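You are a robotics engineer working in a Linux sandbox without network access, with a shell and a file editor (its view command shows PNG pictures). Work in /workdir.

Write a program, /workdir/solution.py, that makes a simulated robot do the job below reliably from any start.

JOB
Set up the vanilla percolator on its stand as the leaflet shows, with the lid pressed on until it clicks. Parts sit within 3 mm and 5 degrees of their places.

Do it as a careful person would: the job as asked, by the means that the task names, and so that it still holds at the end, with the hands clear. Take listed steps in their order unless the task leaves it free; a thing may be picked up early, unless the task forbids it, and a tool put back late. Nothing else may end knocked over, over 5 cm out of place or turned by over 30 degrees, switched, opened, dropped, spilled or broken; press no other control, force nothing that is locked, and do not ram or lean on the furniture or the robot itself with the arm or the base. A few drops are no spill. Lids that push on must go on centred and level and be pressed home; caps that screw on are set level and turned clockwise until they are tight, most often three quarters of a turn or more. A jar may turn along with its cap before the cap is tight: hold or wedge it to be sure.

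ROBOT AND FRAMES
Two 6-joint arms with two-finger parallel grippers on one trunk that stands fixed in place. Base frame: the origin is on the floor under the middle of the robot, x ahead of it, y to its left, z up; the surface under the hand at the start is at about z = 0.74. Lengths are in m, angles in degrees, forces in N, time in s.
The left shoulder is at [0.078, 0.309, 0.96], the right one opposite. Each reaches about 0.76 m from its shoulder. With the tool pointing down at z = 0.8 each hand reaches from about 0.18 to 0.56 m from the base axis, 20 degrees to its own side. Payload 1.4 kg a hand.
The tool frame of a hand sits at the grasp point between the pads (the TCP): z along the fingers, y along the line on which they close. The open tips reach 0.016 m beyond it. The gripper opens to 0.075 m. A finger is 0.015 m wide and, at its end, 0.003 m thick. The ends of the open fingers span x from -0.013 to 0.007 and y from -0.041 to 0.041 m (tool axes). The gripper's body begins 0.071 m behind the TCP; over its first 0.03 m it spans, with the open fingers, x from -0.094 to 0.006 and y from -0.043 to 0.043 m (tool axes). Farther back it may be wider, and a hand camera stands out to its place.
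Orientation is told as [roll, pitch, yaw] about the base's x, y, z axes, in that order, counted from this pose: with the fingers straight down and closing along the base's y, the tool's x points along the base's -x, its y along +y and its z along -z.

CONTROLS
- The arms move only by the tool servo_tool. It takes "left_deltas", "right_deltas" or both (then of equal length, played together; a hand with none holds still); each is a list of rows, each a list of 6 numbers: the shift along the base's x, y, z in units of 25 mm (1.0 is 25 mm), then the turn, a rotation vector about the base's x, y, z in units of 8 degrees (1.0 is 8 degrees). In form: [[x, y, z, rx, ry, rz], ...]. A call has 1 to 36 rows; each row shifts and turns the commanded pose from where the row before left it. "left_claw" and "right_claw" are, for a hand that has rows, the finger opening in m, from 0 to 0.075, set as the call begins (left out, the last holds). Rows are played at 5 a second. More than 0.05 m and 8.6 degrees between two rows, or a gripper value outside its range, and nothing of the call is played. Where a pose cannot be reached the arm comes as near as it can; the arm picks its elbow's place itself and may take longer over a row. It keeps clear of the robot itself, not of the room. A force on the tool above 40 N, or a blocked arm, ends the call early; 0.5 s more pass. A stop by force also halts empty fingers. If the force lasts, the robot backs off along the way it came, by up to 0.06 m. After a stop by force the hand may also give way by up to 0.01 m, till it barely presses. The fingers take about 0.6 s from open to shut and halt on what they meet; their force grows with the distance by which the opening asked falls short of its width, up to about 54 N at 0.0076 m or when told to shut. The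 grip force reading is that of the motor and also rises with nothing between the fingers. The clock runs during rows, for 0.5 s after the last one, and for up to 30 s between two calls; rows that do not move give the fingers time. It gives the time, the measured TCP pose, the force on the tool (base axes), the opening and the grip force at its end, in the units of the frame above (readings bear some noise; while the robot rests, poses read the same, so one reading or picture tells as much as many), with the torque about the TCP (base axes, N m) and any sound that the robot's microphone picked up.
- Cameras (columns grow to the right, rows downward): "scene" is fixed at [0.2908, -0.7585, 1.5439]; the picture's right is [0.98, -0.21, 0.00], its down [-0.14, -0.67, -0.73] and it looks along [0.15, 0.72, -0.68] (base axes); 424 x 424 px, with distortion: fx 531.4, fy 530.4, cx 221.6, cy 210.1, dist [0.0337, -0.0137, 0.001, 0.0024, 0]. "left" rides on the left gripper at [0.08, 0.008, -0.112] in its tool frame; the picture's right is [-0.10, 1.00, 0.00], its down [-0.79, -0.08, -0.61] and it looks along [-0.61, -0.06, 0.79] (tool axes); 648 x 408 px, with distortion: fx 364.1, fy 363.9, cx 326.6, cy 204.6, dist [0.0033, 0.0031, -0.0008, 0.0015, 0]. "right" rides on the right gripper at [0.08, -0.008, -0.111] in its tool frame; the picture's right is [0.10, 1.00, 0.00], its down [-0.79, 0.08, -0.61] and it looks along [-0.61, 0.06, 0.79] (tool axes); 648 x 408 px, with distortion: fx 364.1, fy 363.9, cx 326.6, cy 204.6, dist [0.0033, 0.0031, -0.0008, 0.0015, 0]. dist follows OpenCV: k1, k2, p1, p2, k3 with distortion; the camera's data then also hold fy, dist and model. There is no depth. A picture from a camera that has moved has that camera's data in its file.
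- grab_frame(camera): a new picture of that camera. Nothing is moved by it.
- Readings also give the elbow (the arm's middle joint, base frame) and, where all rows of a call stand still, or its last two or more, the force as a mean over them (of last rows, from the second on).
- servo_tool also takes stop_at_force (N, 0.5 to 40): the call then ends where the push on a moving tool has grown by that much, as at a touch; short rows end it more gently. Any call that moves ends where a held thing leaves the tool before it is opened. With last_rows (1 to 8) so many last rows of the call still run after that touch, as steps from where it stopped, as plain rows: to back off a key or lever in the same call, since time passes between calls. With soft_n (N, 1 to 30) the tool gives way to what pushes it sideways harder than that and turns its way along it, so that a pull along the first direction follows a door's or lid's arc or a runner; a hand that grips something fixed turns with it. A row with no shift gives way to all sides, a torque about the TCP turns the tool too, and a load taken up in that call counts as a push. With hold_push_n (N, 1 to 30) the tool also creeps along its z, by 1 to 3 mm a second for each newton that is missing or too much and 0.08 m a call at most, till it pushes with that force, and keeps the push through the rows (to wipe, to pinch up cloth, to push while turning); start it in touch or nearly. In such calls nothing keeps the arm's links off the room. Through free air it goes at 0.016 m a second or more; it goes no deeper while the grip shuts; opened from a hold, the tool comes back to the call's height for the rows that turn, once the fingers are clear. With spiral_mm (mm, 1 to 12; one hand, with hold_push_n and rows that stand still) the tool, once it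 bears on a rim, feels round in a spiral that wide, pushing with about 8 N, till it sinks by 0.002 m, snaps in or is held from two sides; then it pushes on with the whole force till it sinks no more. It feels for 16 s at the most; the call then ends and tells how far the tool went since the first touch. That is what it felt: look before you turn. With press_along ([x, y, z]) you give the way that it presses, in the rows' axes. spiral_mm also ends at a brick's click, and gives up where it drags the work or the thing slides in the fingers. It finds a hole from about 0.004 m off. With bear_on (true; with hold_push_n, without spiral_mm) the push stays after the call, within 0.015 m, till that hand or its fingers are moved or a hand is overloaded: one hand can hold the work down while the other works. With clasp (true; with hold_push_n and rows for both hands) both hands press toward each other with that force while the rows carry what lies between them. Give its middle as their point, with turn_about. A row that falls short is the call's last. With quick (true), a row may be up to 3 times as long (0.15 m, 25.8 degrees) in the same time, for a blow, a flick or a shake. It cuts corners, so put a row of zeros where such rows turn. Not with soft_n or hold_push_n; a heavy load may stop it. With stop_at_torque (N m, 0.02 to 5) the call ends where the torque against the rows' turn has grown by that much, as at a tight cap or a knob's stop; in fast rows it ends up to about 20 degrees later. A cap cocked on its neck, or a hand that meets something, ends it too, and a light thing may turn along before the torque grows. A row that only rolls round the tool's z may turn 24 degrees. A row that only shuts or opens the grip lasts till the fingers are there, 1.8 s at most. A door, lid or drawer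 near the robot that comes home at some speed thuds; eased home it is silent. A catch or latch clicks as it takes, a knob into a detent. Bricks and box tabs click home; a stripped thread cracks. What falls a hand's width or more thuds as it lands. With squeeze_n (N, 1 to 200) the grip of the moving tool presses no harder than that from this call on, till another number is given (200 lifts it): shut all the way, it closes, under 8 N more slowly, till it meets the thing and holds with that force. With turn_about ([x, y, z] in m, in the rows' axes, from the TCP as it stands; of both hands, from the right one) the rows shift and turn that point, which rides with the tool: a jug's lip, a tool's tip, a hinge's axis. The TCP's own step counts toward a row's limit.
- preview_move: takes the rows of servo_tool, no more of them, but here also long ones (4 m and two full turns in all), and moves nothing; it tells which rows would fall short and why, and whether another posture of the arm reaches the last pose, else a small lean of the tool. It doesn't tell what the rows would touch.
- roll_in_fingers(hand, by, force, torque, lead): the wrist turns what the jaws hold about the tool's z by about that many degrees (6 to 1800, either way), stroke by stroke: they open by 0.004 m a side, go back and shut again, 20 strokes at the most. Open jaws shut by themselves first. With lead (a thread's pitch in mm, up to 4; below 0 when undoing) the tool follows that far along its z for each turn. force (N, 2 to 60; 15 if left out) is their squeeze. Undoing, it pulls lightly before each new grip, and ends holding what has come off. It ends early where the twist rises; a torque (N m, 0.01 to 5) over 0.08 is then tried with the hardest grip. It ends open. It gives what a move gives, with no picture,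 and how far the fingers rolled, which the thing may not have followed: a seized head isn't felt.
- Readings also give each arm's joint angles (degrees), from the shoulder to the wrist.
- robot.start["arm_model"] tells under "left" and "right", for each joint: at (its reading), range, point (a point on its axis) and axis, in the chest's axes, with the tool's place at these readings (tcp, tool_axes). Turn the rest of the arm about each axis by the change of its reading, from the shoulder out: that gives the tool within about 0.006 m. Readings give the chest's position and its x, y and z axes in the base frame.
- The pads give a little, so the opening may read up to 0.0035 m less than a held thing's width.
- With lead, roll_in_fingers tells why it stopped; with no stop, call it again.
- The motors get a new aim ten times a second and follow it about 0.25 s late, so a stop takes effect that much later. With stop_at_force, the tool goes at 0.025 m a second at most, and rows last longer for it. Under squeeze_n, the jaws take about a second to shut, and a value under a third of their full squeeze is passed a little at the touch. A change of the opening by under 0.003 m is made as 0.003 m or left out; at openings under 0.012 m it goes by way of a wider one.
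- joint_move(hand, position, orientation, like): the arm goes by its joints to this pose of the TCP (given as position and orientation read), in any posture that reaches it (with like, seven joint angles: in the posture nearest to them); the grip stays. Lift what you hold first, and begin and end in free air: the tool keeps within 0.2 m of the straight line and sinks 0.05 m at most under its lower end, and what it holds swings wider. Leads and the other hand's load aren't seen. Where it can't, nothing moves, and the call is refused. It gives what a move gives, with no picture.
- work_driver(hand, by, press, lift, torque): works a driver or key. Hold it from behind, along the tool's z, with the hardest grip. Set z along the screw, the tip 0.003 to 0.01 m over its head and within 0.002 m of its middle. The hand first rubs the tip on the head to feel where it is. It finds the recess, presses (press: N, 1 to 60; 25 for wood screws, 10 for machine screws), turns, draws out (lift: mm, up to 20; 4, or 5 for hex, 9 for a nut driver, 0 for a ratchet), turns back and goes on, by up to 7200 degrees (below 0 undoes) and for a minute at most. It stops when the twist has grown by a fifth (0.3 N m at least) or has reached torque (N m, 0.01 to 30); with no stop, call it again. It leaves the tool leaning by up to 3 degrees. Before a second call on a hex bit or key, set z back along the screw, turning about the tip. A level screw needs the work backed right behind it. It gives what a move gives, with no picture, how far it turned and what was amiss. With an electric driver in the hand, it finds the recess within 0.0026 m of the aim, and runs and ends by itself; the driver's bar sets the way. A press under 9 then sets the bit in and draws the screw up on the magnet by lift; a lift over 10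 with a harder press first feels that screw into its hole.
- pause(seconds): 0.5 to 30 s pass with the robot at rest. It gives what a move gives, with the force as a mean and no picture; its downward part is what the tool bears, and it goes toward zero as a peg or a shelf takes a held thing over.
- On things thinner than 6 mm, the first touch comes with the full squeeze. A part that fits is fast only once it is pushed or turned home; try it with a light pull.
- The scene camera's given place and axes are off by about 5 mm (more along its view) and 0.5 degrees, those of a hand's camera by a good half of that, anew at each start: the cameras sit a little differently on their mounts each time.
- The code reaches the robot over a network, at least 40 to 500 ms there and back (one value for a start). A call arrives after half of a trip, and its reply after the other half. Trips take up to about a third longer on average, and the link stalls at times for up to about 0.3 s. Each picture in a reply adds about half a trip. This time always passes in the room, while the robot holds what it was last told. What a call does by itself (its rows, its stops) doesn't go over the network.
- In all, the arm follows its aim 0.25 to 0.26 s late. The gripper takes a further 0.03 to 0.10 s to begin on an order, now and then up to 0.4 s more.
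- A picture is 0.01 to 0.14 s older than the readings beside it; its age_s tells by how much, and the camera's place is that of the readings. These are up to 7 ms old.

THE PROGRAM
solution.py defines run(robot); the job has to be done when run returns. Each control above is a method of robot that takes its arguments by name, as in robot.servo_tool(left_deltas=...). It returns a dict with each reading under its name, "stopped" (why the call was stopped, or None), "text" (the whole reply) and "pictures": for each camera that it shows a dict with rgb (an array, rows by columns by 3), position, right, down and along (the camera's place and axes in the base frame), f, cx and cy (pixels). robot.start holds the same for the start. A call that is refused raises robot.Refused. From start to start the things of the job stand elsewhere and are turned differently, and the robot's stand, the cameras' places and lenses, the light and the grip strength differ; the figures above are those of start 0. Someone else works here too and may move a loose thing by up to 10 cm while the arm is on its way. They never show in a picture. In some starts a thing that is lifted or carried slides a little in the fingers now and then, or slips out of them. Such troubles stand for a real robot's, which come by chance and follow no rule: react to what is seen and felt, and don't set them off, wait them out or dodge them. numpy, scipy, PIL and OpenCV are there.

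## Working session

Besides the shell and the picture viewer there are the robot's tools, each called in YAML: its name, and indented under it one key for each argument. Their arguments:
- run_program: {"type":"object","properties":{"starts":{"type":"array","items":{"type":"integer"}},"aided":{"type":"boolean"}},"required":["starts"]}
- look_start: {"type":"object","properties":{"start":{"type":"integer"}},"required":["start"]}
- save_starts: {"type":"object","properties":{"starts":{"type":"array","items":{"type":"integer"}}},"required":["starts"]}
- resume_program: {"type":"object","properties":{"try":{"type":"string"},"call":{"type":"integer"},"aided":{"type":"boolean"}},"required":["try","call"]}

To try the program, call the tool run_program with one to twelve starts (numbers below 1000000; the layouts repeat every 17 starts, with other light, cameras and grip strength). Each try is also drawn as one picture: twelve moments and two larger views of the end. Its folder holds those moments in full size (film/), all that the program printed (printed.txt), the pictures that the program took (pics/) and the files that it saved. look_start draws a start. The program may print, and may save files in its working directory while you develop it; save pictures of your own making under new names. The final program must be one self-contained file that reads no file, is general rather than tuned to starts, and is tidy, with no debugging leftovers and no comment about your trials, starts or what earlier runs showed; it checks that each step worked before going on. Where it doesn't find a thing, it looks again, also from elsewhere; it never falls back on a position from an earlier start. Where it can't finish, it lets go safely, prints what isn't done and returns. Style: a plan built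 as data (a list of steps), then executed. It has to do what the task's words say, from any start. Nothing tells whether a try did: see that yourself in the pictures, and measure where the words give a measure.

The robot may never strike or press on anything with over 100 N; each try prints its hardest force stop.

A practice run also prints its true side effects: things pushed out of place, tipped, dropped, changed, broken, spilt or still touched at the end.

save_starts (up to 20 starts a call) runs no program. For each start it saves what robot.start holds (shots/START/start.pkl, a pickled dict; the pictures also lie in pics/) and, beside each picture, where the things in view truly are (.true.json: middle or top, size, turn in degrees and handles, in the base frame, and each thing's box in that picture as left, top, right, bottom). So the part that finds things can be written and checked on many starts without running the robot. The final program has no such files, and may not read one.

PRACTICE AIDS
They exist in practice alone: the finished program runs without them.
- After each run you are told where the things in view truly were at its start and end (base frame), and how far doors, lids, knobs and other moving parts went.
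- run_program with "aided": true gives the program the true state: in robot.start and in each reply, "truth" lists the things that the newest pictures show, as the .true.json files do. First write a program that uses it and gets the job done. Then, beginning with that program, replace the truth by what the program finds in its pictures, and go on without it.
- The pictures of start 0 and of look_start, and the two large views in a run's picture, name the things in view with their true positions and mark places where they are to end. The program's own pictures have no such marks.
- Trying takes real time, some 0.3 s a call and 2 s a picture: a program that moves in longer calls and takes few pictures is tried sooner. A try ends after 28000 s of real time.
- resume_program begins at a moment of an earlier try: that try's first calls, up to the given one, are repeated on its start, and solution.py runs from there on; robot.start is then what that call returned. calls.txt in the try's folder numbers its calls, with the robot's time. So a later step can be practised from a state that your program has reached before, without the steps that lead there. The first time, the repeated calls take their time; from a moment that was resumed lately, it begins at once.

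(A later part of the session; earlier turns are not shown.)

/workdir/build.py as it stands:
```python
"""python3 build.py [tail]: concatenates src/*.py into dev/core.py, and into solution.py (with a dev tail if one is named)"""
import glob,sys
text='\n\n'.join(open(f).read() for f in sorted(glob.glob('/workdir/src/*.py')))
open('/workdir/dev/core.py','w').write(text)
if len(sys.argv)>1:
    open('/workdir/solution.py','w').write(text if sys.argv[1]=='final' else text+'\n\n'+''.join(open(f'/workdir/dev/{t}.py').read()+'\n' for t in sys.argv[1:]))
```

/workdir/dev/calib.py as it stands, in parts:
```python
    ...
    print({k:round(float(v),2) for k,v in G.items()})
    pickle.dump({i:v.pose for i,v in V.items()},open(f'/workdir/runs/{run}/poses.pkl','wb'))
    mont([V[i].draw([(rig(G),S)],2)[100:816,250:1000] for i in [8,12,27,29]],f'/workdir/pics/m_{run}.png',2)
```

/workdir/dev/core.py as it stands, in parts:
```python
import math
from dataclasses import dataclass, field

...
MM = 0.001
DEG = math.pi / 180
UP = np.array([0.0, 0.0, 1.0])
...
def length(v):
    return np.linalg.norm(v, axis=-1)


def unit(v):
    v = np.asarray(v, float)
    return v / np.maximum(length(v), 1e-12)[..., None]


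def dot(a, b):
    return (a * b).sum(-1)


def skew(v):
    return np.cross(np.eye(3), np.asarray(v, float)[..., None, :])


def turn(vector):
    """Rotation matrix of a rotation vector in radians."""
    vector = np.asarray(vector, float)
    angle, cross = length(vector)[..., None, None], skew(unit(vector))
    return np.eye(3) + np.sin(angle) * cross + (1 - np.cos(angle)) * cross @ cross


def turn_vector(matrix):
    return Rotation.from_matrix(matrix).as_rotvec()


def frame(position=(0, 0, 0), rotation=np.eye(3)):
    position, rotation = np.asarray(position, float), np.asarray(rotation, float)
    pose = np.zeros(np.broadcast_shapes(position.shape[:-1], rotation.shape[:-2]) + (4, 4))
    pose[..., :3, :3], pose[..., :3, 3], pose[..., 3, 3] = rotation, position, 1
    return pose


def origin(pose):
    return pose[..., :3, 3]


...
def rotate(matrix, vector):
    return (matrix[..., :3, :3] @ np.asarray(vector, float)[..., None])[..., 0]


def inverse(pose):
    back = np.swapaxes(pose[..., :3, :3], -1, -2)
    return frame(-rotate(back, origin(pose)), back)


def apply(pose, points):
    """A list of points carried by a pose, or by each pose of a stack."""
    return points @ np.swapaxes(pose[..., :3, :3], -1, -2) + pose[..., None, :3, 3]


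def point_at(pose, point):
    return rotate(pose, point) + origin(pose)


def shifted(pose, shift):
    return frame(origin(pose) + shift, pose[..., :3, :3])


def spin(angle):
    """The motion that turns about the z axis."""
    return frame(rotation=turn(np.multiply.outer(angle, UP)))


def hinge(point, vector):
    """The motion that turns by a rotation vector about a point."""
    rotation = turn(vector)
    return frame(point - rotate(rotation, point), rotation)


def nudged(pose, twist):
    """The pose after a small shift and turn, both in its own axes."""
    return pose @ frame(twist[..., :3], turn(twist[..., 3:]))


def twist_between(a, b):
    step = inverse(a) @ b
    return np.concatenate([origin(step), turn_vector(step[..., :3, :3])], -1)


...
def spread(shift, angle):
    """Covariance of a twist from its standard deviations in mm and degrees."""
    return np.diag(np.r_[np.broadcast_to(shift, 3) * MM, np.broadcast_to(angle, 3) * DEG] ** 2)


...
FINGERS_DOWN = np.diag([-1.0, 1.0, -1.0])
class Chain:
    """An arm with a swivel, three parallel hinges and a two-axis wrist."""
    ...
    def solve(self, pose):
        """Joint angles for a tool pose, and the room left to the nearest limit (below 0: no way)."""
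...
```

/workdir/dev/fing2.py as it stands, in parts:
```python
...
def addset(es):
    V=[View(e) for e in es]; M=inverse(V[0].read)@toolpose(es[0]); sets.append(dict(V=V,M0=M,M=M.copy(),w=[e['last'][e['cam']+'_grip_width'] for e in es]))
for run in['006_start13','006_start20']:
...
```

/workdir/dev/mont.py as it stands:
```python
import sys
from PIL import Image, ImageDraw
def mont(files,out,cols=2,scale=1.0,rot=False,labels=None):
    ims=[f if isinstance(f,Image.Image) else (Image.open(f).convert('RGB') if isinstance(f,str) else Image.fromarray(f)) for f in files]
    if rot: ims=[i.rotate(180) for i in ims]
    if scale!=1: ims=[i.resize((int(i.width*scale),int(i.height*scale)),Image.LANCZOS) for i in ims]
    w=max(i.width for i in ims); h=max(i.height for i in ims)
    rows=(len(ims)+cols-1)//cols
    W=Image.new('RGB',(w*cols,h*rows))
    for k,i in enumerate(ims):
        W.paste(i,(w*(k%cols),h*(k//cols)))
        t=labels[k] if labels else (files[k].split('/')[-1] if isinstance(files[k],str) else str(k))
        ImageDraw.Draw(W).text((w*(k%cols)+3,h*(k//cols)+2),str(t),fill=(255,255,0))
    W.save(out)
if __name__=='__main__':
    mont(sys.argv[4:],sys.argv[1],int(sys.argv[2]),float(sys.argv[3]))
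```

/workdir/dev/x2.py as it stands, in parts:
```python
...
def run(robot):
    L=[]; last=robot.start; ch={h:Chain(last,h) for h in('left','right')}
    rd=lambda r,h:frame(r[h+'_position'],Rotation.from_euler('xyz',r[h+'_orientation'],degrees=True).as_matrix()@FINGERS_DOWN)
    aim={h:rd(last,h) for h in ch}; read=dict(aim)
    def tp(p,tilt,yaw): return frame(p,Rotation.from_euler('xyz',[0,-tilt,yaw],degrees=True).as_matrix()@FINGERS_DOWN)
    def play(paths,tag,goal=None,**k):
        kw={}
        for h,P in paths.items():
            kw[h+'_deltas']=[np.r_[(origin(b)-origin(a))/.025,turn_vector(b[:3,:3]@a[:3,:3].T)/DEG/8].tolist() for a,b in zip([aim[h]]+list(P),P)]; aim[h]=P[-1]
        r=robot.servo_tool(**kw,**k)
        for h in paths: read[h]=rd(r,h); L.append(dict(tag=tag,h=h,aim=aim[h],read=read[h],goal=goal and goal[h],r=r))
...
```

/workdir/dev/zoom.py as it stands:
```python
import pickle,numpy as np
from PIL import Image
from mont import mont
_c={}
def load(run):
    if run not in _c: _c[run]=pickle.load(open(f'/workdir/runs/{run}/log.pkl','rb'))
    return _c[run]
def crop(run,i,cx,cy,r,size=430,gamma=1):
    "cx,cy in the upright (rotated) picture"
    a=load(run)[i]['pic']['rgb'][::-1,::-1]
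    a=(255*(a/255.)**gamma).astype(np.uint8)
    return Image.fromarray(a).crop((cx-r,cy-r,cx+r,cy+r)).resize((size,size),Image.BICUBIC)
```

View /workdir/pics/m.png

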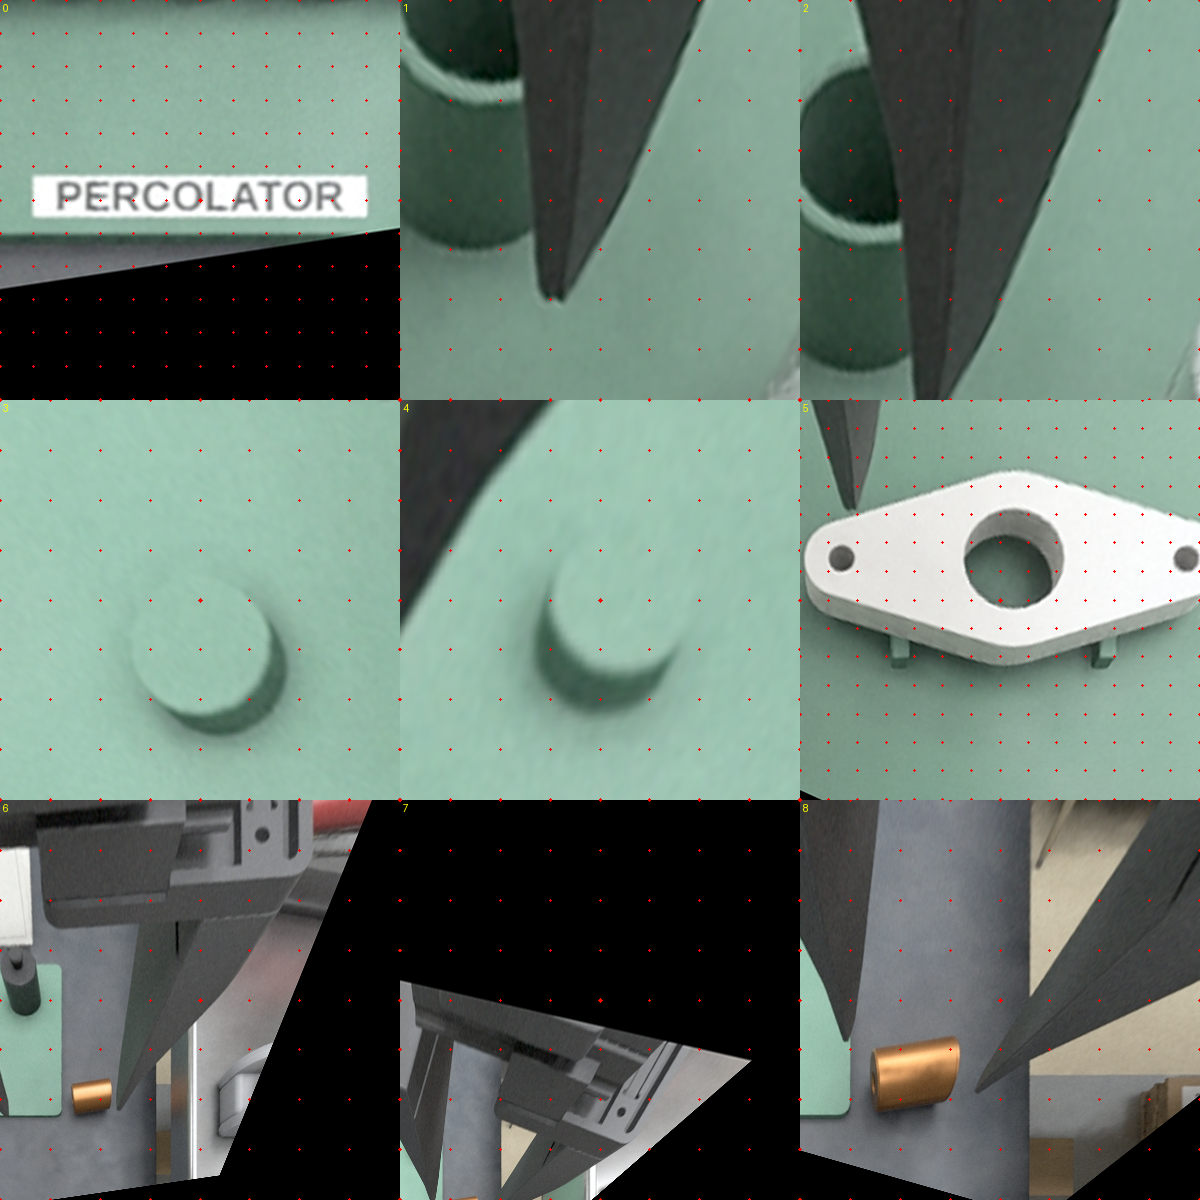

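```bash
cd /workdir && cat > src/c_shapes.py <<'EOF'
# ---------------------------------------------------------------- shapes
# A solid tells the edges that it shows to an eye, what it hides and how far points are from it.
# Solids are described in mm.

EDGE_STEP = 3.5 * MM
SKIN = 0.6 * MM


def strung(corners, step):
    """Points and directions along a chain of straight lines."""
    points, directions = [], []
    for a, b in zip(corners, corners[1:]):
        count = max(1, round(length(b - a) / step))
        points.append(a + np.outer((np.arange(count) + 0.5) / count, b - a))
        directions.append(np.tile(unit(b - a), (count, 1)))
    return np.vstack(points), np.vstack(directions)


def circled(centre, radius):
    count = max(10, round(2 * math.pi * radius / EDGE_STEP))
    angles = np.arange(count) * 2 * math.pi / count
    rays = np.c_[np.cos(angles), np.sin(angles), np.zeros(count)]
    return centre + radius * rays, np.cross(UP, rays)


def joined(edges):
    edges = list(edges) + [(np.zeros((0, 3)), np.zeros((0, 3)))]
    return np.vstack([edge[0] for edge in edges]), np.vstack([edge[1] for edge in edges])


class Lathe:
    """A solid of revolution, from the corners (radius, height, marks) of its cross-section.

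    The mark "o" says that the corner shows as a circle, "|" that the wall after it shows an outline.
    """

    def __init__(self, profile, at=(0, 0, 0), opaque=True):
        self.at, self.opaque = np.array(at) * MM, opaque
        self.corners = np.array([corner[:2] for corner in profile], float) * MM
        self.sides = np.roll(self.corners, -1, 0) - self.corners
        marks = ["".join(corner[2:]) for corner in profile]
        self.walls = [index for index, mark in enumerate(marks) if "|" in mark]
        self.circles = joined(circled(self.at + UP * height, radius)
                              for (radius, height), mark in zip(self.corners, marks) if "o" in mark)
        rings = [circled(self.at + UP * height, radius)[0] for radius, height in self.corners]
        self.cloud = np.vstack(rings)

    def edges(self, eye):
        eye, found = eye - self.at, [self.circles]
        for index in self.walls:
            (radius, height), (widening, rise) = self.corners[index], self.sides[index]
            grazing = (radius + widening / rise * (eye[2] - height)) / max(length(eye[:2]), MM)
            for sense in (1, -1) if abs(grazing) < 0.97 else ():
                angle = math.atan2(eye[1], eye[0]) + sense * math.acos(grazing)
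                ray = np.array([math.cos(angle), math.sin(angle), 0])
                foot = self.at + ray * radius + UP * height
                found.append(strung([foot, foot + ray * widening + UP * rise], EDGE_STEP))
        return joined(found)

    def hides(self, points, eye):
        if not self.opaque:
            return np.zeros(len(points), bool)
        start, ray = (points - self.at)[:, None], unit(eye - points)[:, None]
        (radius, height), (widening, rise) = self.corners.T, self.sides.T
        flat = abs(rise) < 1e-7
        reach = (height - start[..., 2]) / (ray[..., 2] + 1e-12)
        off = length(start[..., :2] + reach[..., None] * ray[..., :2]) - radius
        hidden = flat & (reach > SKIN) & (off * (off - widening) < 0)
        slope = widening / np.where(flat, 1, rise)
        level = radius + slope * (start[..., 2] - height)
        a = dot(ray[..., :2], ray[..., :2]) - (slope * ray[..., 2]) ** 2 + 1e-12
        b = dot(start[..., :2], ray[..., :2]) - level * slope * ray[..., 2]
        square = b * b - a * (dot(start[..., :2], start[..., :2]) - level ** 2)
        for sense in (1, -1):
            reach = (sense * np.sqrt(np.maximum(square, 0)) - b) / a
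            above = start[..., 2] + reach * ray[..., 2] - height
            hidden |= (square > 1e-8) & (reach > SKIN) & (above * (above - rise) < 0)
        return hidden.any(1)

    def distance(self, points):
        points = points - self.at
        offset = np.c_[length(points[:, :2]), points[:, 2]][:, None] - self.corners
        share = np.clip(dot(offset, self.sides) / dot(self.sides, self.sides), 0, 1)
        gap = length(offset - share[..., None] * self.sides).min(1)
        level = offset[..., 1] / (self.sides[:, 1] + 1e-12)
        crossings = (level >= 0) & (level < 1) & (offset[..., 0] < level * self.sides[:, 0])
        return np.where(crossings.sum(1) % 2, -gap, gap)


class Block:
    """The convex hull of some corners, with drawn lines and with bores (x, y, radius) along z."""

    def __init__(self, corners, lines=(), bores=(), step=EDGE_STEP):
        self.cloud = np.array(corners, float) * MM
        self.planes = np.unique(ConvexHull(self.cloud).equations.round(7), axis=0)
        self.bores = np.array(bores, float).reshape(-1, 3) * MM
        levels = self.cloud[:, 2].min(), self.cloud[:, 2].max()
        self.lines = joined([strung(np.array(line, float) * MM, step) for line in lines]
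                            + [circled(np.array([x, y, z]), radius)
                               for x, y, radius in self.bores for z in levels])

    def edges(self, eye):
        return self.lines

    def hides(self, points, eye):
        ray = unit(eye - points)
        height = points @ self.planes[:, :3].T + self.planes[:, 3] + 0.1 * MM
        slope = ray @ self.planes[:, :3].T + 1e-12
        enter = np.maximum(np.where(slope < 0, -height / slope, 0).max(1), 0)
        leave = np.minimum(np.where(slope > 0, -height / slope, 9).min(1), length(eye - points))
        hidden = leave - enter > SKIN
        for x, y, radius in self.bores:
            ends = points[:, :2] + np.stack([enter, leave])[..., None] * ray[:, :2]
            hidden &= length(ends - [x, y]).max(0) > radius + 0.1 * MM
        return hidden

    def distance(self, points):
        return (points @ self.planes[:, :3].T + self.planes[:, 3]).max(1)


def box(xs, ys, zs):
    return Block([(x, y, z) for x in xs for y in ys for z in zs])


def slab(outline, bottom, top, drawn=(), **options):
    """A prism whose outline shows at the drawn heights."""
    corners = [(x, y, z) for z in (bottom, top) for x, y in outline]
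    return Block(corners, [[(x, y, z) for x, y in outline + outline[:1]] for z in drawn], **options)


def oblong(middle, width, span, radius):
    """The outline of a rectangle with round corners."""
    return [(middle + east * (width / 2 - radius) + radius * math.cos((quarter + k / 3) * math.pi / 2),
             north * (span / 2 - radius) + radius * math.sin((quarter + k / 3) * math.pi / 2))
            for quarter, (east, north) in enumerate([(1, 1), (-1, 1), (-1, -1), (1, -1)])
            for k in range(4)]


class Shape:
    """Solids that belong together."""

    SKETCH_POINTS = 64
    SKETCH_STEP = 6 * DEG

    def __init__(self, *solids, turned=False):
        self.solids, self.turned, self.sketches = solids, turned, {}
        self.cloud = np.vstack([solid.cloud for solid in solids])
        self.bounds = [(solid.cloud.min(0), solid.cloud.max(0)) for solid in solids]
        self.middle = (self.cloud.min(0) + self.cloud.max(0)) / 2
        self.radius = length(self.cloud - self.middle).max()

    def hides(self, points, eye):
        hidden, ray = np.zeros(len(points), bool), unit(eye - points)
        for solid, (low, high) in zip(self.solids, self.bounds):
            near = length(np.cross((low + high) / 2 - points, ray)) < length(high - low) / 2
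            if near.any():
                hidden[near] |= solid.hides(points[near], eye)
        return hidden

    def edges(self, eye):
        points, directions = joined(solid.edges(eye) for solid in self.solids)
        shown = ~self.hides(points, eye)
        return points[shown], directions[shown]

    def sketch(self, elevation_index):
        """A fixed number of the edge points that an eye over the x axis sees."""
        if elevation_index not in self.sketches:
            angle = elevation_index * self.SKETCH_STEP
            edges = np.stack(self.edges(self.middle + 0.3 * np.array([math.cos(angle), 0, math.sin(angle)])))
            picks = np.linspace(0, edges.shape[1] - 1, self.SKETCH_POINTS).round().astype(int)
            self.sketches[elevation_index] = edges[:, picks].astype(np.float32)
        return self.sketches[elevation_index]

    def distance(self, points, horizon):
        """Distances of points from the shape, as far as they are under the horizon."""
        gaps = np.full(len(points), horizon)
        for solid, (low, high) in zip(self.solids, self.bounds):
            near = ((points > low - horizon) & (points < high + horizon)).all(1)
            if near.any():
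                gaps[near] = np.minimum(gaps[near], solid.distance(points[near]))
        return gaps
EOF
cat > src/d_models.py <<'EOF'
# ---------------------------------------------------------------- the kit, the bench and the hands
# The world frame is that of the stand: its origin lies under the ring's middle, on the board's top.

TABLE_LEVEL = -8 * MM
POST = [(0, 16.5), (6.93, 16.5, "|"), (6.93, 85.4, "o"), (3.42, 85.4, "|"), (3.42, 100.2, "o"),
        (1.5, 103.2, "o"), (0, 103.2)]
BOARD = slab(oblong(20, 280, 640, 11.1), -8, 0, drawn=[0], step=12 * MM)
STAND = [slab(oblong(0, 98.4, 148.4, 3), 0, 15.3, drawn=[15.3], step=7 * MM),
         slab(oblong(0, 99.8, 149.8, 3), 3.6, 14.3, drawn=[3.6], step=7 * MM),
         Lathe([(24.75, 16.5, "o"), (30, 16.5, "o"), (30, 20.8, "o"), (24.75, 20.8, "o")]),
         Lathe(POST, (0, 55.1, 0)), Lathe(POST, (0, -55.1, 0))]
LABEL = slab([(-102.9, 50.2), (-115.3, 50.2), (-115.3, -50.2), (-102.9, -50.2)], 0, 0.3,
             drawn=[0.3], step=7 * MM)
CUP = Lathe([(18, 0, "o|"), (18, 28, "o"), (15.5, 28, "o"), (15.5, 0)], (-52, 245, 0))
PEDESTAL = Lathe([(0, 0), (14, 0, "o"), (14, 8, "o"), (0, 8)], (70, -140, 0))
RAILS = [box((55, 105), (y - 3, y + 3), (0, 7)) for y in (165, 235)]
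RIG = Shape(BOARD, LABEL, *STAND, CUP, PEDESTAL)
GROUND = Shape(BOARD, box((-400, 600), (-800, 800), (-60, -8)), PEDESTAL, *RAILS)
FIXTURES = Shape(*STAND, CUP)
NEIGHBOURS = Shape(
    Block([(x, y, z) for y in (-250, 270) for x, z in ((180, -8), (270, 265), (420, -8))]),  # leaflet
    box((-20, 170), (385, 660), (-8, 70)),  # cloth
    box((-500, 500), (-900, -458), (100, 154)),  # side table
    box((-500, 500), (-900, -505), (-60, 228)))  # its frame and what stands on it

PLATE_OUTLINE = [(sense * x, sense * y) for sense in (1, -1) for x, y in
                 [(27.8, -4.7), (27.8, 4.7), (10.5, 61.7), (4.1, 66.8), (-4.1, 66.8), (-10.5, 61.7)]]
SHAPES = {
    "beaker": Shape(Lathe([(0, 0), (23.5, 0), (23.5, 1.7, "o|"), (24.1, 53), (24.35, 55.6, "o"),
                           (22.2, 55.6, "o"), (22.2, 2), (0, 2)], opaque=False), turned=True),
    "plate": Shape(slab(PLATE_OUTLINE, 0.4, 9.9, drawn=[0.4, 9.9],
                        bores=[(0, 0, 15.85), (0, 55, 3.85), (0, -55, 3.85)])),
    "body": Shape(Lathe([(0, 0), (3.3, 0, "|"), (15.4, 22), (15.4, 30), (26, 30.7, "o|"), (26, 77),
                         (29, 77, "o"), (29, 79.3, "o"), (26, 79.3, "|"), (26, 89.2, "o"),
                         (23.2, 89.2, "o"), (23.2, 33), (0, 33)]), turned=True),
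    "sieve": Shape(Lathe([(0, 0), (22.3, 0.3, "o"), (21.7, 3.9, "o"), (5.94, 3.9, "|"),
                          (5.94, 79.1, "o"), (2.66, 82.2, "o"), (0, 82.2)]), turned=True),
    "basket": Shape(Lathe([(6.5, 0, "o"), (22, 0, "o|"), (22, 63.9, "o"), (19.5, 63.9, "o"),
                           (6.8, 63.5, "o")]), turned=True),
    "disc": Shape(Lathe([(6.45, 0, "o"), (22.15, 0, "o"), (22.15, 3, "o"), (12, 3.45, "o|"),
                         (12, 12.06, "o"), (6.45, 12.06, "o")]), turned=True),
    "lid": Shape(Lathe([(26.5, 0, "o"), (29.4, 0, "o|"), (29.4, 43.4, "o"), (8.4, 43.4, "|"),
                        (9.9, 57.3, "o"), (0, 57.3), (0, 40), (26.5, 40)]), turned=True),
}

# A finger's cross-sections along the tool's z: (z, front x, back x, inner y, outer y).
FINGER = np.array([(16, -5.6, 5.0, 0, 2.7), (8, -13.4, 5.1, 0, 4.2), (-5, -23, 5.2, 0, 6.2),
                   (-20, -39, 5.3, 1.5, 11), (-40, -55.7, 5.5, 2.4, 19.5), (-58, -88, 5.7, 2.9, 26.4),
                   (-71, -94, 5.7, 3, 34)])
OPEN = 75 * MM


def finger_lines(opening):
    """The edges of both fingers that the hand's own camera sees, as solids without a body."""
    z, front, back, inner, outer = FINGER[:-1].T
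    lines = []
    for sense in (1, -1):
        inside, outside = sense * (opening / MM / 2 + np.array([inner, outer]))
        lines += [np.c_[back, outside, z], np.c_[front, inside, z],
                  [(back[0], inside[0], z[0]), (back[0], outside[0], z[0])],
                  [(back[0], inside[0], z[0]), (front[0], inside[0], z[0])]]
    corners = [(x, y, z) for x in (-90, -80) for y in (-5, 5) for z in (-150, -140)]
    return Shape(Block(corners, lines, step=2.5 * MM))


@cache
def hand_shape(opening_mm):
    """What a hand hides, a little too large."""
    solids = [box((-96, 12), (-88, 88), (-110, -58)), box((-80, -8), (-35, 35), (-210, -110))]
    for sense in (1, -1):
        for sections in FINGER[:3], FINGER[2:]:
            solids.append(Block([(x, sense * (opening_mm / 2 + y), z + (z > 10))
                                 for z, front, back, inner, outer in sections
                                 for x in (front - 1.5, back + 0.5) for y in (inner - 0.3, outer + 1)]))
    return Shape(*solids)


@cache
def hand_cloud(opening_mm):
    """Points on a hand, and how much farther than the fingertips each has to stay from things."""
    points = []
    for z in np.r_[16:-20:-4, -20:-72:-8]:
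        front, back, inner, outer = (np.interp(-z, -FINGER[:, 0], column) for column in FINGER.T[1:])
        for x in np.linspace(front, back, 2 + int((back - front) / (6 if z > -20 else 12))):
            points += [(x, sense * (opening_mm / 2 + y), z, max(0, -z) / 25)
                       for sense in (1, -1) for y in (inner, outer)]
    span = max(45, opening_mm / 2 + 42)
    points += [(x, y, z, 5) for x in np.linspace(-94, 6, 7) for y in np.linspace(-span, span, 11)
               for z in (-73, -100) if z > -80 or abs(y) == span or x in (-94, 6)]
    points += [(-44, 0, z, 42) for z in (-125, -160, -195)]
    points += [(x, 0, -124, 10) for x in (15, 35, 55)] + [(84, y, -117, 22) for y in (-8, 8)]
    points = np.array(points) * MM
    return points[:, :3], points[:, 3]
EOF
sed -i 's/^from dataclasses import dataclass, field$/from dataclasses import dataclass, field\nfrom functools import cache/' src/a_geom.py
cat > src/e_vision.py <<'EOF'
# ---------------------------------------------------------------- fitting shapes to pictures

DIRECTIONS = 12
DARK = 40.0
FAINT = 0.04


def camera_pose(picture):
    axes = np.c_[picture["right"], picture["down"], picture["along"]]
    return frame(picture["position"], turn(turn_vector(axes)))


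class View:
    """An undistorted picture with the camera's pose, that pose's covariance and what blocks the sight."""

    def __init__(self, picture):
        self.focal = np.array([picture["f"], picture["fy"]])
        self.centre = np.array([picture["cx"], picture["cy"]])
        self.size = np.array(picture["rgb"].shape[1::-1])
        lens = np.array([[self.focal[0], 0, self.centre[0]], [0, self.focal[1], self.centre[1]], [0, 0, 1]])
        maps = cv2.initUndistortRectifyMap(lens, np.array(picture["dist"], float), None, lens,
                                           tuple(self.size), cv2.CV_32FC1)
        self.rgb = cv2.remap(np.ascontiguousarray(picture["rgb"][..., :3]), *maps, cv2.INTER_CUBIC,
                             borderMode=cv2.BORDER_REPLICATE)
        self.reading = camera_pose(picture)
        self.pose, self.doubt = np.eye(4), spread(0.01, 0.001)
        self.hand, self.blockers, self.cached = None, [], {}

    def project(self, points):
        """Pixels of points that are given in the camera's axes."""
        return points[..., :2] / np.maximum(points[..., 2:], MM) * self.focal + self.centre

    def shows(self, points, margin=4):
        """Whether points in the camera's axes are in the picture and not behind the camera's own hand."""
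        pixels = self.project(points)
        shown = (points[:, 2] > 0.03) & ((pixels > margin) & (pixels < self.size - 1 - margin)).all(1)
        if self.hand:
            shape, tool = self.hand
            shown &= ~shape.hides(apply(inverse(tool), points), origin(inverse(tool)))
        return shown

    def smooth(self):
        if "smooth" not in self.cached:
            self.cached["smooth"] = cv2.GaussianBlur(self.rgb.astype(np.float32), (0, 0), 0.7)
        return self.cached["smooth"]

    def open_area(self):
        """A mask of the picture without the camera's own hand."""
        mask = np.zeros(self.size[::-1], np.uint8)
        mask[3:-3, 3:-3] = 1
        if self.hand:
            shape, tool = self.hand
            for solid in shape.solids:
                corners = apply(tool, solid.cloud)
                if corners[:, 2].min() > 0.01:
                    cv2.fillConvexPoly(mask, cv2.convexHull(self.project(corners).round().astype(np.int32)), 0)
        return cv2.erode(mask, np.ones((5, 5), np.uint8))

    def edge_maps(self, reach):
        """Per direction, how well an edge within reach of each second pixel fits that direction."""
        if "edges" not in self.cached:
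            light = np.log(self.smooth() + DARK)
            across, down = (cv2.Sobel(light, cv2.CV_32F, *order, scale=1 / 8) for order in ((1, 0), (0, 1)))
            xx, yy, xy = dot(across, across), dot(down, down), dot(across, down)
            strength = (xx + yy) / (xx + yy + (0.6 * FAINT) ** 2) * self.open_area()
            angle = np.arctan2(2 * xy, xx - yy)
            layers = [cv2.resize(strength * ((1 + np.cos(angle - k * 2 * math.pi / DIRECTIONS)) / 2) ** 6,
                                 None, fx=0.5, fy=0.5, interpolation=cv2.INTER_AREA) for k in range(DIRECTIONS)]
            self.cached["edges"] = np.array(layers, np.float16)
        if reach not in self.cached:
            disc = cv2.getStructuringElement(cv2.MORPH_ELLIPSE, (1 + 2 * (reach // 3),) * 2)
            maps = np.array([cv2.GaussianBlur(cv2.dilate(layer.astype(np.float32), disc), (0, 0), reach / 4)
                             for layer in self.cached["edges"]])
            area = cv2.resize(self.open_area(), maps.shape[:0:-1], interpolation=cv2.INTER_NEAREST)
            self.cached[reach] = ((maps - 0.8 * maps.mean(0) - 0.08) * area).astype(np.float16)
        return self.cached[reach]

    def evidence(self, poses, points, directions, reach):
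        """For each pose in the camera's axes, how well the edge points lie on edges of the picture."""
        maps, poses = self.edge_maps(reach), poses.astype(np.float32)
        turned = np.swapaxes(poses[:, :3, :3], 1, 2)
        x, y, z = np.moveaxis(points.astype(np.float32) @ turned + poses[:, None, :3, 3], -1, 0)
        dx, dy, dz = np.moveaxis(directions.astype(np.float32) @ turned, -1, 0)
        z = np.maximum(z, np.float32(MM))
        x, y = x / z, y / z
        way = np.rint(np.arctan2(x * dz - dx, dy - y * dz) * (DIRECTIONS / math.pi)).astype(np.int32) % DIRECTIONS
        column, row = (np.clip(value * float(focal / 2) + float(centre / 2 + 0.25), 0, count - 1).astype(np.int32)
                       for value, focal, centre, count in zip((x, y), self.focal, self.centre, maps.shape[:0:-1]))
        return maps[way, row, column].mean(1, dtype=np.float32)

    def outline(self, shape, pose, camera):
        """The edge points of a shape that this view shows from the given camera pose, and their number in all."""
        seen = inverse(camera) @ pose
        points, directions = shape.edges(origin(inverse(seen)))
        shown = self.shows(apply(seen, points))
        for other, place in self.blockers:
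            if other is not shape and shown.any():
                back = inverse(place)
                shown[shown] = ~other.hides(apply(back @ pose, points[shown]), point_at(back, origin(camera)))
        return points[shown], directions[shown], len(points)

    def nearest_edges(self, pixels, normals, width):
        """For each pixel, the offset of the likeliest edge along its normal, and how clear that edge is."""
        reach = int(2.5 * width + 3)
        offsets = np.arange(-reach, reach + 0.1, 0.5)
        profile = 0
        for side in (-1.5, 0, 1.5):
            track = (pixels + side * normals[:, ::-1] * [-1, 1])[:, None] + offsets[:, None] * normals[:, None]
            profile = profile + cv2.remap(self.smooth(), track.astype(np.float32), None, cv2.INTER_CUBIC,
                                          borderMode=cv2.BORDER_REPLICATE) / 3
        slope = length(profile[:, 2:] - profile[:, :-2]) / (profile.mean((1, 2))[:, None] + DARK)
        before, here, after, offsets = slope[:, :-2], slope[:, 1:-1], slope[:, 2:], offsets[2:-2]
        peak = (here > before) & (here >= after)
        best = np.arange(len(pixels)), (peak * here / (here + 2 * FAINT)
                                        * np.exp(-0.5 * (offsets / width) ** 2)).argmax(1)
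        before, here, after = before[best], here[best], after[best]
        offset = offsets[best[1]] + peak[best] * 0.25 * (before - after) / np.minimum(before - 2 * here + after, -1e-9)
        return offset, peak[best] * here ** 2 / (here ** 2 + FAINT ** 2)


@dataclass
class Fit:
    """A shape's pose as the views show it."""
    pose: np.ndarray
    doubt: np.ndarray
    cameras: list
    knowledge: list  # per view, what its edges alone tell about the camera's pose
    matched: np.ndarray  # per view, the edge points that were found in the picture
    shown: np.ndarray  # per view, the edge points that ought to be there
    cover: np.ndarray  # per view, the share of the shape's edges that is in sight
    surprise: float  # the squared distance from the expected pose, in standard deviations

    @property
    def quality(self):
        return self.matched.sum() / (self.shown.sum() + 10)


def align(shapes, expected, doubt, views, widths, start=None):
    """Moves a shape, and the cameras within their own doubt, till its edges lie on those in the views."""
    shapes = shapes if isinstance(shapes, list) else [shapes] * len(views)
    pose, cameras = start or (expected, [view.pose for view in views])
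    priors = [np.linalg.inv(cov + spread(1e-3, 1e-4)) for cov in [doubt] + [view.doubt for view in views]]
    count, last_width = len(views), None
    prior = np.zeros((6 * count + 6,) * 2)
    for index, block in enumerate(priors):
        prior[6 * index:6 * index + 6, 6 * index:6 * index + 6] = block
    for width in widths:
        if width != last_width:
            outlines = [view.outline(shape, pose, camera) for shape, view, camera in zip(shapes, views, cameras)]
        last_width, rows, offsets, weights, owners = width, [np.zeros((0, len(prior)))], [[]], [[]], [[]]
        for index, (view, camera, (points, directions, _)) in enumerate(zip(views, cameras, outlines)):
            if len(points) == 0:
                continue
            seen = inverse(camera) @ pose
            places = apply(seen, points)
            pixels = view.project(places)
            normals = unit(view.project(apply(seen, points + 0.1 * MM * directions)) - pixels)[:, ::-1] * [1, -1]
            offset, weight = view.nearest_edges(pixels, normals, width)
            pull = np.c_[normals, -dot(normals, places[:, :2]) / places[:, 2]] * view.focal[0] / places[:, 2:]
            own = pull @ seen[:3, :3]
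            row = np.zeros((len(points), len(prior)))
            row[:, :6] = np.c_[own, np.cross(points, own)]
            row[:, 6 * index + 6:6 * index + 12] = -np.c_[pull, np.cross(places, pull)]
            rows.append(row), offsets.append(offset), weights.append(weight), owners.append([index] * len(points))
        rows, offsets, weights, owners = (np.concatenate(items) for items in (rows, offsets, weights, owners))
        strayed = np.concatenate([twist_between(expected, pose)]
                                 + [twist_between(view.pose, camera) for view, camera in zip(views, cameras)])
        step = np.zeros(len(prior))
        for _ in range(4):
            trust = weights / (1 + ((offsets - rows @ step) / (0.8 * width)) ** 2) ** 2 / max(width, 1) ** 2
            known = rows.T @ (rows * trust[:, None])
            step = np.linalg.solve(known + prior, rows.T @ (trust * offsets) - prior @ strayed)
        pose = nudged(pose, step[:6])
        cameras = [nudged(camera, step[6 * index + 6:6 * index + 12]) for index, camera in enumerate(cameras)]
    hits = weights * np.exp(-0.5 * ((offsets - rows @ step) / 0.9) ** 2)
    return Fit(pose, np.linalg.inv(known + prior)[:6, :6], cameras,
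               [known[6 * index + 6:6 * index + 12, 6 * index + 6:6 * index + 12] for index in range(count)],
               np.array([hits[owners == index].sum() for index in range(count)]),
               np.array([len(points) for points, _, _ in outlines]),
               np.array([len(points) / max(total, 1) for points, _, total in outlines]),
               float((strayed + step) @ prior @ (strayed + step)))


def likely_twists(doubt, judge, reaches, count, keep, seed=0):
    """The few twists within a covariance that a judge likes best, found from coarse to fine."""
    random = np.random.default_rng(seed)
    values, vectors = np.linalg.eigh(doubt)
    root = vectors * np.sqrt(np.maximum(values, 0))
    trials, jitter = random.normal(size=(2 * count, 6)), 0.5
    trials[0] = 0
    for reach in reaches:
        merit = judge(trials @ root.T, reach) - 0.002 * dot(trials, trials)
        ranked = trials[np.argsort(-merit)]
        best = ranked[:count // 25]
        blend = random.choice(best, count) - random.choice(best, count)
        bred = random.choice(best, count) + jitter * (0.6 * blend + 0.25 * random.normal(size=(count, 6)))
        trials, jitter = np.vstack([best, bred]), 0.8 * jitter
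    chosen = [ranked[0]]
    for trial in ranked[1:count // 10]:
        if len(chosen) < keep and length(trial - np.array(chosen)).min() > 1:
            chosen.append(trial)
    return np.array(chosen) @ root.T
EOF
cat > src/f_calib.py <<'EOF'
# ---------------------------------------------------------------- from readings to the world

SIDES = ("left", "right")
LINK_WEIGHTS = np.array([11.8, 9.8, 3.9, 9.8])
STAND_GUESS = np.array([0.52, -0.07, 0.748])


class Calibration:
    """Learns from pictures of the stand where the cameras truly are when the arms give their readings.

    The unknowns are the stand's place (x, y, yaw) and, for each arm, the offset of its foot, the zero
    errors of its joints, the give of its hinges under their own weight and the seat of its camera.
    """

    PER_ARM = 22
    ARM_MEAN = np.r_[np.zeros(4), -0.9 * DEG, np.zeros(7), np.array([0, 0, 0.22, 0.5]) * DEG, np.zeros(6)]
    ARM_SPREAD = np.r_[np.array([7, 4, 3]) * MM,
                       np.array([0.3, 0.4, 0.3, 0.5, 0.6, 0.8, 2.3, 2.3, 2.3, 0.05, 0.08, 0.2, 0.4]) * DEG,
                       np.full(3, 3 * MM), np.full(3, 0.3 * DEG)]

    def __init__(self, chains, mounts):
        self.chains, self.mounts = chains, mounts
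        self.mean = np.r_[np.zeros(3), self.ARM_MEAN, self.ARM_MEAN]
        self.weight = np.diag(np.r_[0.04, 0.08, 1.5 * DEG, self.ARM_SPREAD, self.ARM_SPREAD] ** -2.0)
        self.values, self.doubt = self.mean.copy(), np.linalg.inv(self.weight)
        self.records = {side: [] for side in SIDES}
        self.tools = {side: inverse(mount) for side, mount in mounts.items()}

    def columns(self, side):
        return 3 + SIDES.index(side) * self.PER_ARM + np.arange(self.PER_ARM)

    def world_from_base(self, values=None):
        values = self.values if values is None else values
        return inverse(shifted(spin(values[..., 2]), STAND_GUESS + values[..., :3] * [1, 1, 0]))

    def camera(self, side, reading, values=None):
        """The camera's pose in the world for a reading of the tool's pose."""
        chain = self.chains[side]
        values = self.values if values is None else values
        own = values[..., self.columns(side)]
        links = chain.links(chain.solve(reading)[0])
        points, axes = point_at(links, chain.points), rotate(links, chain.axes)
        masses = np.concatenate([(points[..., 1:4, :] + points[..., 2:5, :]) / 2,
                                 0.6 * points[..., 5:, :] + 0.4 * origin(reading)[..., None, :]], -2)
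        errors = own[..., 6:12] + np.zeros(points.shape[:-1])
        for joint in range(1, 5):
            levers = masses[..., joint - 1:, :] - points[..., joint, None, :]
            moment = np.cross(LINK_WEIGHTS[joint - 1:] @ levers, -UP)
            errors[..., joint] += own[..., 11 + joint] * dot(moment, axes[..., joint, :])
        moves = hinge(points, axes * errors[..., None])
        warp = self.world_from_base(values) @ shifted(hinge(chain.points[0], own[..., 3:6]), own[..., :3])
        for joint in range(6):
            warp = warp @ moves[..., joint, :, :]
        return nudged(warp @ reading @ self.mounts[side], own[..., 16:])

    def tool(self, side, reading):
        return self.camera(side, reading) @ self.tools[side]

    def reading_for(self, side, tool):
        """The reading at which the tool truly has this pose."""
        reading = inverse(self.world_from_base()) @ tool
        for _ in range(3):
            reading = reading @ inverse(self.tool(side, reading)) @ tool
        return reading

    def slopes(self, side, reading):
        trials = self.camera(side, reading, self.values + 1e-5 * np.eye(len(self.values)))
        return twist_between(self.camera(side, reading), trials).T / 1e-5

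    def play(self, side, slopes):
        """Covariance of the camera's pose from the play in the joints."""
        joints = slopes[:, self.columns(side)[6:12]] * [0.08, 0.04, 0.04, 0.08, 0.08, 0.08] * DEG
        return joints @ joints.T + spread(0.3, 0.04)

    def expect(self, side, reading):
        """The camera's pose and its covariance."""
        slopes = self.slopes(side, reading)
        return self.camera(side, reading), slopes @ self.doubt @ slopes.T + self.play(side, slopes)

    def learn(self, side, reading, camera, knowledge):
        slopes = self.slopes(side, reading)
        knowledge = np.linalg.solve(np.eye(6) + knowledge @ self.play(side, slopes), knowledge)
        self.records[side].append([reading, camera, knowledge, slopes])
        young = len(self.records[side]) < 8
        for attempt in range(3 if young else 1):
            known, pull = self.weight.copy(), self.weight @ (self.mean - self.values)
            for name, records in self.records.items():
                if young and attempt == 1 and name == side:
                    for record in records:
                        record[3] = self.slopes(name, record[0])
                if records:
                    readings, cameras, knowledges, rows = (np.array(items) for items in zip(*records))
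                    misses = twist_between(self.camera(name, readings), cameras)
                    misfit = np.einsum("ni,nij,nj->n", misses, knowledges, misses)
                    trust = 1 / (1 + misfit / 20)
                    if name == side and attempt == 0:
                        trust[-1] = 1
                    weighted = (trust[:, None, None] * knowledges @ rows).reshape(-1, len(pull))
                    known += rows.reshape(-1, len(pull)).T @ weighted
                    pull += weighted.T @ misses.ravel()
            self.doubt = np.linalg.inv(known)
            self.values = self.values + self.doubt @ pull


def blur_of(view, doubt, points):
    """How many pixels points in the camera's axes may be off, given the camera's covariance."""
    shifts = -np.concatenate([np.broadcast_to(np.eye(3), (len(points), 3, 3)), -skew(points)], 2)
    ray = unit(points)
    shifts = shifts - ray[:, :, None] * (ray[:, None] @ shifts)
    return np.median(np.sqrt(np.einsum("nij,jk,nik->n", shifts, doubt, shifts)) / points[:, 2]) * view.focal[0]


def sight_rig(view):
    """The camera's pose as the board and the stand show it, or None."""
    world, sure = np.eye(4), np.zeros((6, 6))
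    points, directions, _ = view.outline(RIG, world, view.pose)
    if len(points) < 25:
        return None
    blur = blur_of(view, view.doubt, apply(inverse(view.pose), points))
    if blur < 2.5:
        fits = [align(RIG, world, sure, [view], [2.5, 2.5, 1.5, 1, 1])]
    else:
        if blur > 15:
            points, directions = RIG.edges(origin(view.pose))
        thin = 1 + len(points) // 250
        points, directions = points[::thin], directions[::thin]
        gain = 2 if blur > 15 else 1

        def judge(twists, reach):
            return gain * view.evidence(inverse(nudged(view.pose, twists)), points, directions, reach)

        reaches = [reach for reach in (20, 20, 12, 12, 6, 6, 3, 3) if reach < 2.5 * blur]
        twists = likely_twists(view.doubt, judge, reaches, 4000 if blur > 15 else 1000, 4)
        fits = [align(RIG, world, sure, [view], [4, 4, 2.5, 2.5, 1.5, 1, 1], (world, [nudged(view.pose, twist)]))
                for twist in twists]
    fit = max(fits, key=lambda fit: fit.matched[0] - 0.3 * fit.shown[0] - 0.3 * fit.surprise)
    needed = (0.55, 120) if blur > 8 else (0.45, 15)
    return fit if fit.quality > needed[0] and fit.matched[0] > needed[1] and fit.surprise < 60 else None


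def sight_fingers(views, openings, nominal):
    """The tool's pose in the axes of its camera, from the outline of the fingers."""
    shapes, doubt = [finger_lines(opening) for opening in openings], spread(3.2, 0.3)
    edges = [shape.solids[0].lines for shape in shapes]

    def judge(twists, reach):
        return np.mean([view.evidence(nudged(nominal, twists), *lines, reach) for view, lines in zip(views, edges)], 0)

    fits = [align(shapes, nominal, doubt, views, [3, 2, 1.5, 1, 1], (nudged(nominal, twist), [np.eye(4)] * len(views)))
            for twist in likely_twists(doubt, judge, (20, 12, 6, 6, 3, 3), 600, 3)]
    return max(fits, key=lambda fit: fit.quality)
EOF
python3 build.py; cd dev; export OMP_NUM_THREADS=1 OPENBLAS_NUM_THREADS=1; cat > t6.py <<'EOF'
from core import *; import pickle,sys,time
from zoom import load,mont
np.set_printoptions(precision=2,suppress=True,linewidth=200)
rd=lambda r,h:frame(r[h+'_position'],Rotation.from_euler('xyz',r[h+'_orientation'],degrees=True).as_matrix()@FINGERS_DOWN)
for run in sys.argv[1:]:
    L=load(run); st=L[0]['last']; ch={h:Chain(st,h) for h in SIDES}
    mounts={e['cam']:inverse(rd(st,e['cam']))@camera_pose(e['pic']) for e in L[1:3]}
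    cal=Calibration(ch,mounts)
    try: P=pickle.load(open(f'/workdir/runs/{run}/poses.pkl','rb'))
    except: P={}
    t=[t for e in L for t in e['truth'] or [] if 'bridge' in t['name']][0]; S=frame(np.array([t['centre'][0]-.08,t['centre'][1]-.2,.748]))
    for h in SIDES:
        es=[e for e in L if e['cam']==h][2:5]; t0=time.time()
        f=sight_fingers([View(e['pic']) for e in es],[e['last'][h+'_grip_width'] for e in es],cal.tools[h]); print(h,'fingers',f.quality.round(2),twist_between(cal.tools[h],f.pose)*np.repeat([1e3,57.3],3),round(time.time()-t0,1)); cal.tools[h]=f.pose
    for i,e in enumerate(L):
        h=e['cam']
        if i<5 or h=='scene': continue
        v=View(e['pic']); reading=v.reading@inverse(mounts[h]); t0=time.time(); v.pose,v.doubt=cal.expect(h,reading); v.hand=(hand_shape(round(e['last'][h+'_grip_width']*1e3)),cal.tools[h])
        f=sight_rig(v)
        if f is None: print(i,h,'none'); continue
        cal.learn(h,reading,f.cameras[0],f.knowledge[0]); k=np.repeat([1e3,57.3],3)
        if len(cal.records[h])<5 or i%6==0: print(i,h,'q %.2f n %d s %.0f t %.2f'%(f.quality,f.shown[0],f.surprise,time.time()-t0),'innov',twist_between(v.pose,f.cameras[0])*k,'vs sfm',twist_between(inverse(S)@P[i],f.cameras[0])*k if i in P else '')
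    print(STAND_GUESS+cal.values[:3],origin(S))
EOF
python3 t6.py 005_start4
```

```text
left fingers 0.8 [-4.19  4.96  1.59  0.07  0.16 -0.09] 0.3
right fingers 0.8 [-1.85  0.46  0.61 -0.12 -0.06 -0.06] 0.3
5 right q 0.75 n 521 s 1 t 0.48 innov [15.55  4.26 10.17 -1.53  1.12 -2.19] vs sfm [ 0.46 -0.02  0.37  0.   -0.07 -0.01]
6 right q 0.75 n 635 s 2 t 0.16 innov [-2.01 -0.7   2.12  0.03  0.1   0.2 ] vs sfm [ 0.27 -0.12  0.07 -0.01 -0.04 -0.01]
7 right q 0.74 n 589 s 1 t 0.04 innov [ 0.53 -0.65  0.39 -0.01  0.04 -0.05] vs sfm [-0.19 -0.23  0.12 -0.03  0.04  0.05]
8 right q 0.74 n 585 s 2 t 0.20 innov [ 0.65 -0.95 -0.22  0.19  0.02  0.1 ] vs sfm [ 0.35 -0.08  0.2  -0.01 -0.07  0.03]
12 right q 0.75 n 595 s 2 t 0.03 innov [ 0.24  0.17  0.42 -0.03  0.12 -0.15] vs sfm [-0.08 -0.07 -0.03  0.    0.01 -0.01]
16 right none
18 right q 0.68 n 490 s 3 t 0.03 innov [ 0.92 -0.18  0.01  0.02  0.11 -0.05] vs sfm [-0.02  0.11  0.2   0.04 -0.02  0.05]
24 right q 0.77 n 496 s 2 t 0.03 innov [ 0.24  0.16 -0.08  0.03  0.07 -0.12] vs sfm [ 0.13 -0.11  0.25 -0.03 -0.02 -0.01]
26 right none
30 right q 0.72 n 128 s 1 t 0.02 innov [-0.57 -0.26 -0.24  0.03 -0.06 -0.01] vs sfm [-0.2  -0.58  0.62 -0.17  0.07 -0.14]
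35 left q 0.78 n 642 s 1 t 0.41 innov [-4.97  0.81  4.3  -0.29  0.06 -1.79] vs sfm [-0.58  0.34 -0.23 -0.01  0.07  0.08]
36 left q 0.83 n 513 s 6 t 0.15 innov [ 4.73 -5.62 -2.94  0.28  0.08 -0.06] vs sfm [-0.36  0.24 -0.24  0.05  0.08 -0.06]
37 left q 0.86 n 516 s 1 t 0.19 innov [-0.65 -0.21 -0.12  0.05 -0.06 -0.  ] vs sfm [-0.08 -0.29  0.13 -0.04  0.02  0.  ]
38 left q 0.84 n 523 s 5 t 0.04 innov [-1.57  0.07  0.14 -0.01 -0.17  0.14] vs sfm [-0.13  0.16 -0.13  0.04  0.03 -0.03]
42 left q 0.79 n 273 s 1 t 0.03 innov [ 0.53 -0.32 -0.35 -0.04  0.05 -0.03] vs sfm [-0.21  0.38  0.09  0.06  0.03  0.03]
44 left none
48 left q 0.70 n 222 s 3 t 0.03 innov [-0.57  0.22  0.41 -0.02 -0.16  0.11] vs sfm [ 0.41  0.15 -0.02  0.01 -0.06 -0.01]
53 left none
54 left q 0.49 n 31 s 1 t 0.02 innov [ 0.07  0.27  0.08 -0.07  0.02  0.01] vs sfm [ 2.69  2.94 -0.73  0.69 -0.47 -0.36]
60 left q 0.75 n 403 s 0 t 0.03 innov [-0.08  0.03  0.1  -0.05 -0.05  0.01] vs sfm [-0.68  0.3  -0.07  0.04  0.1   0.05]
[ 0.52 -0.09  0.75] [ 0.51 -0.09  0.75]
```

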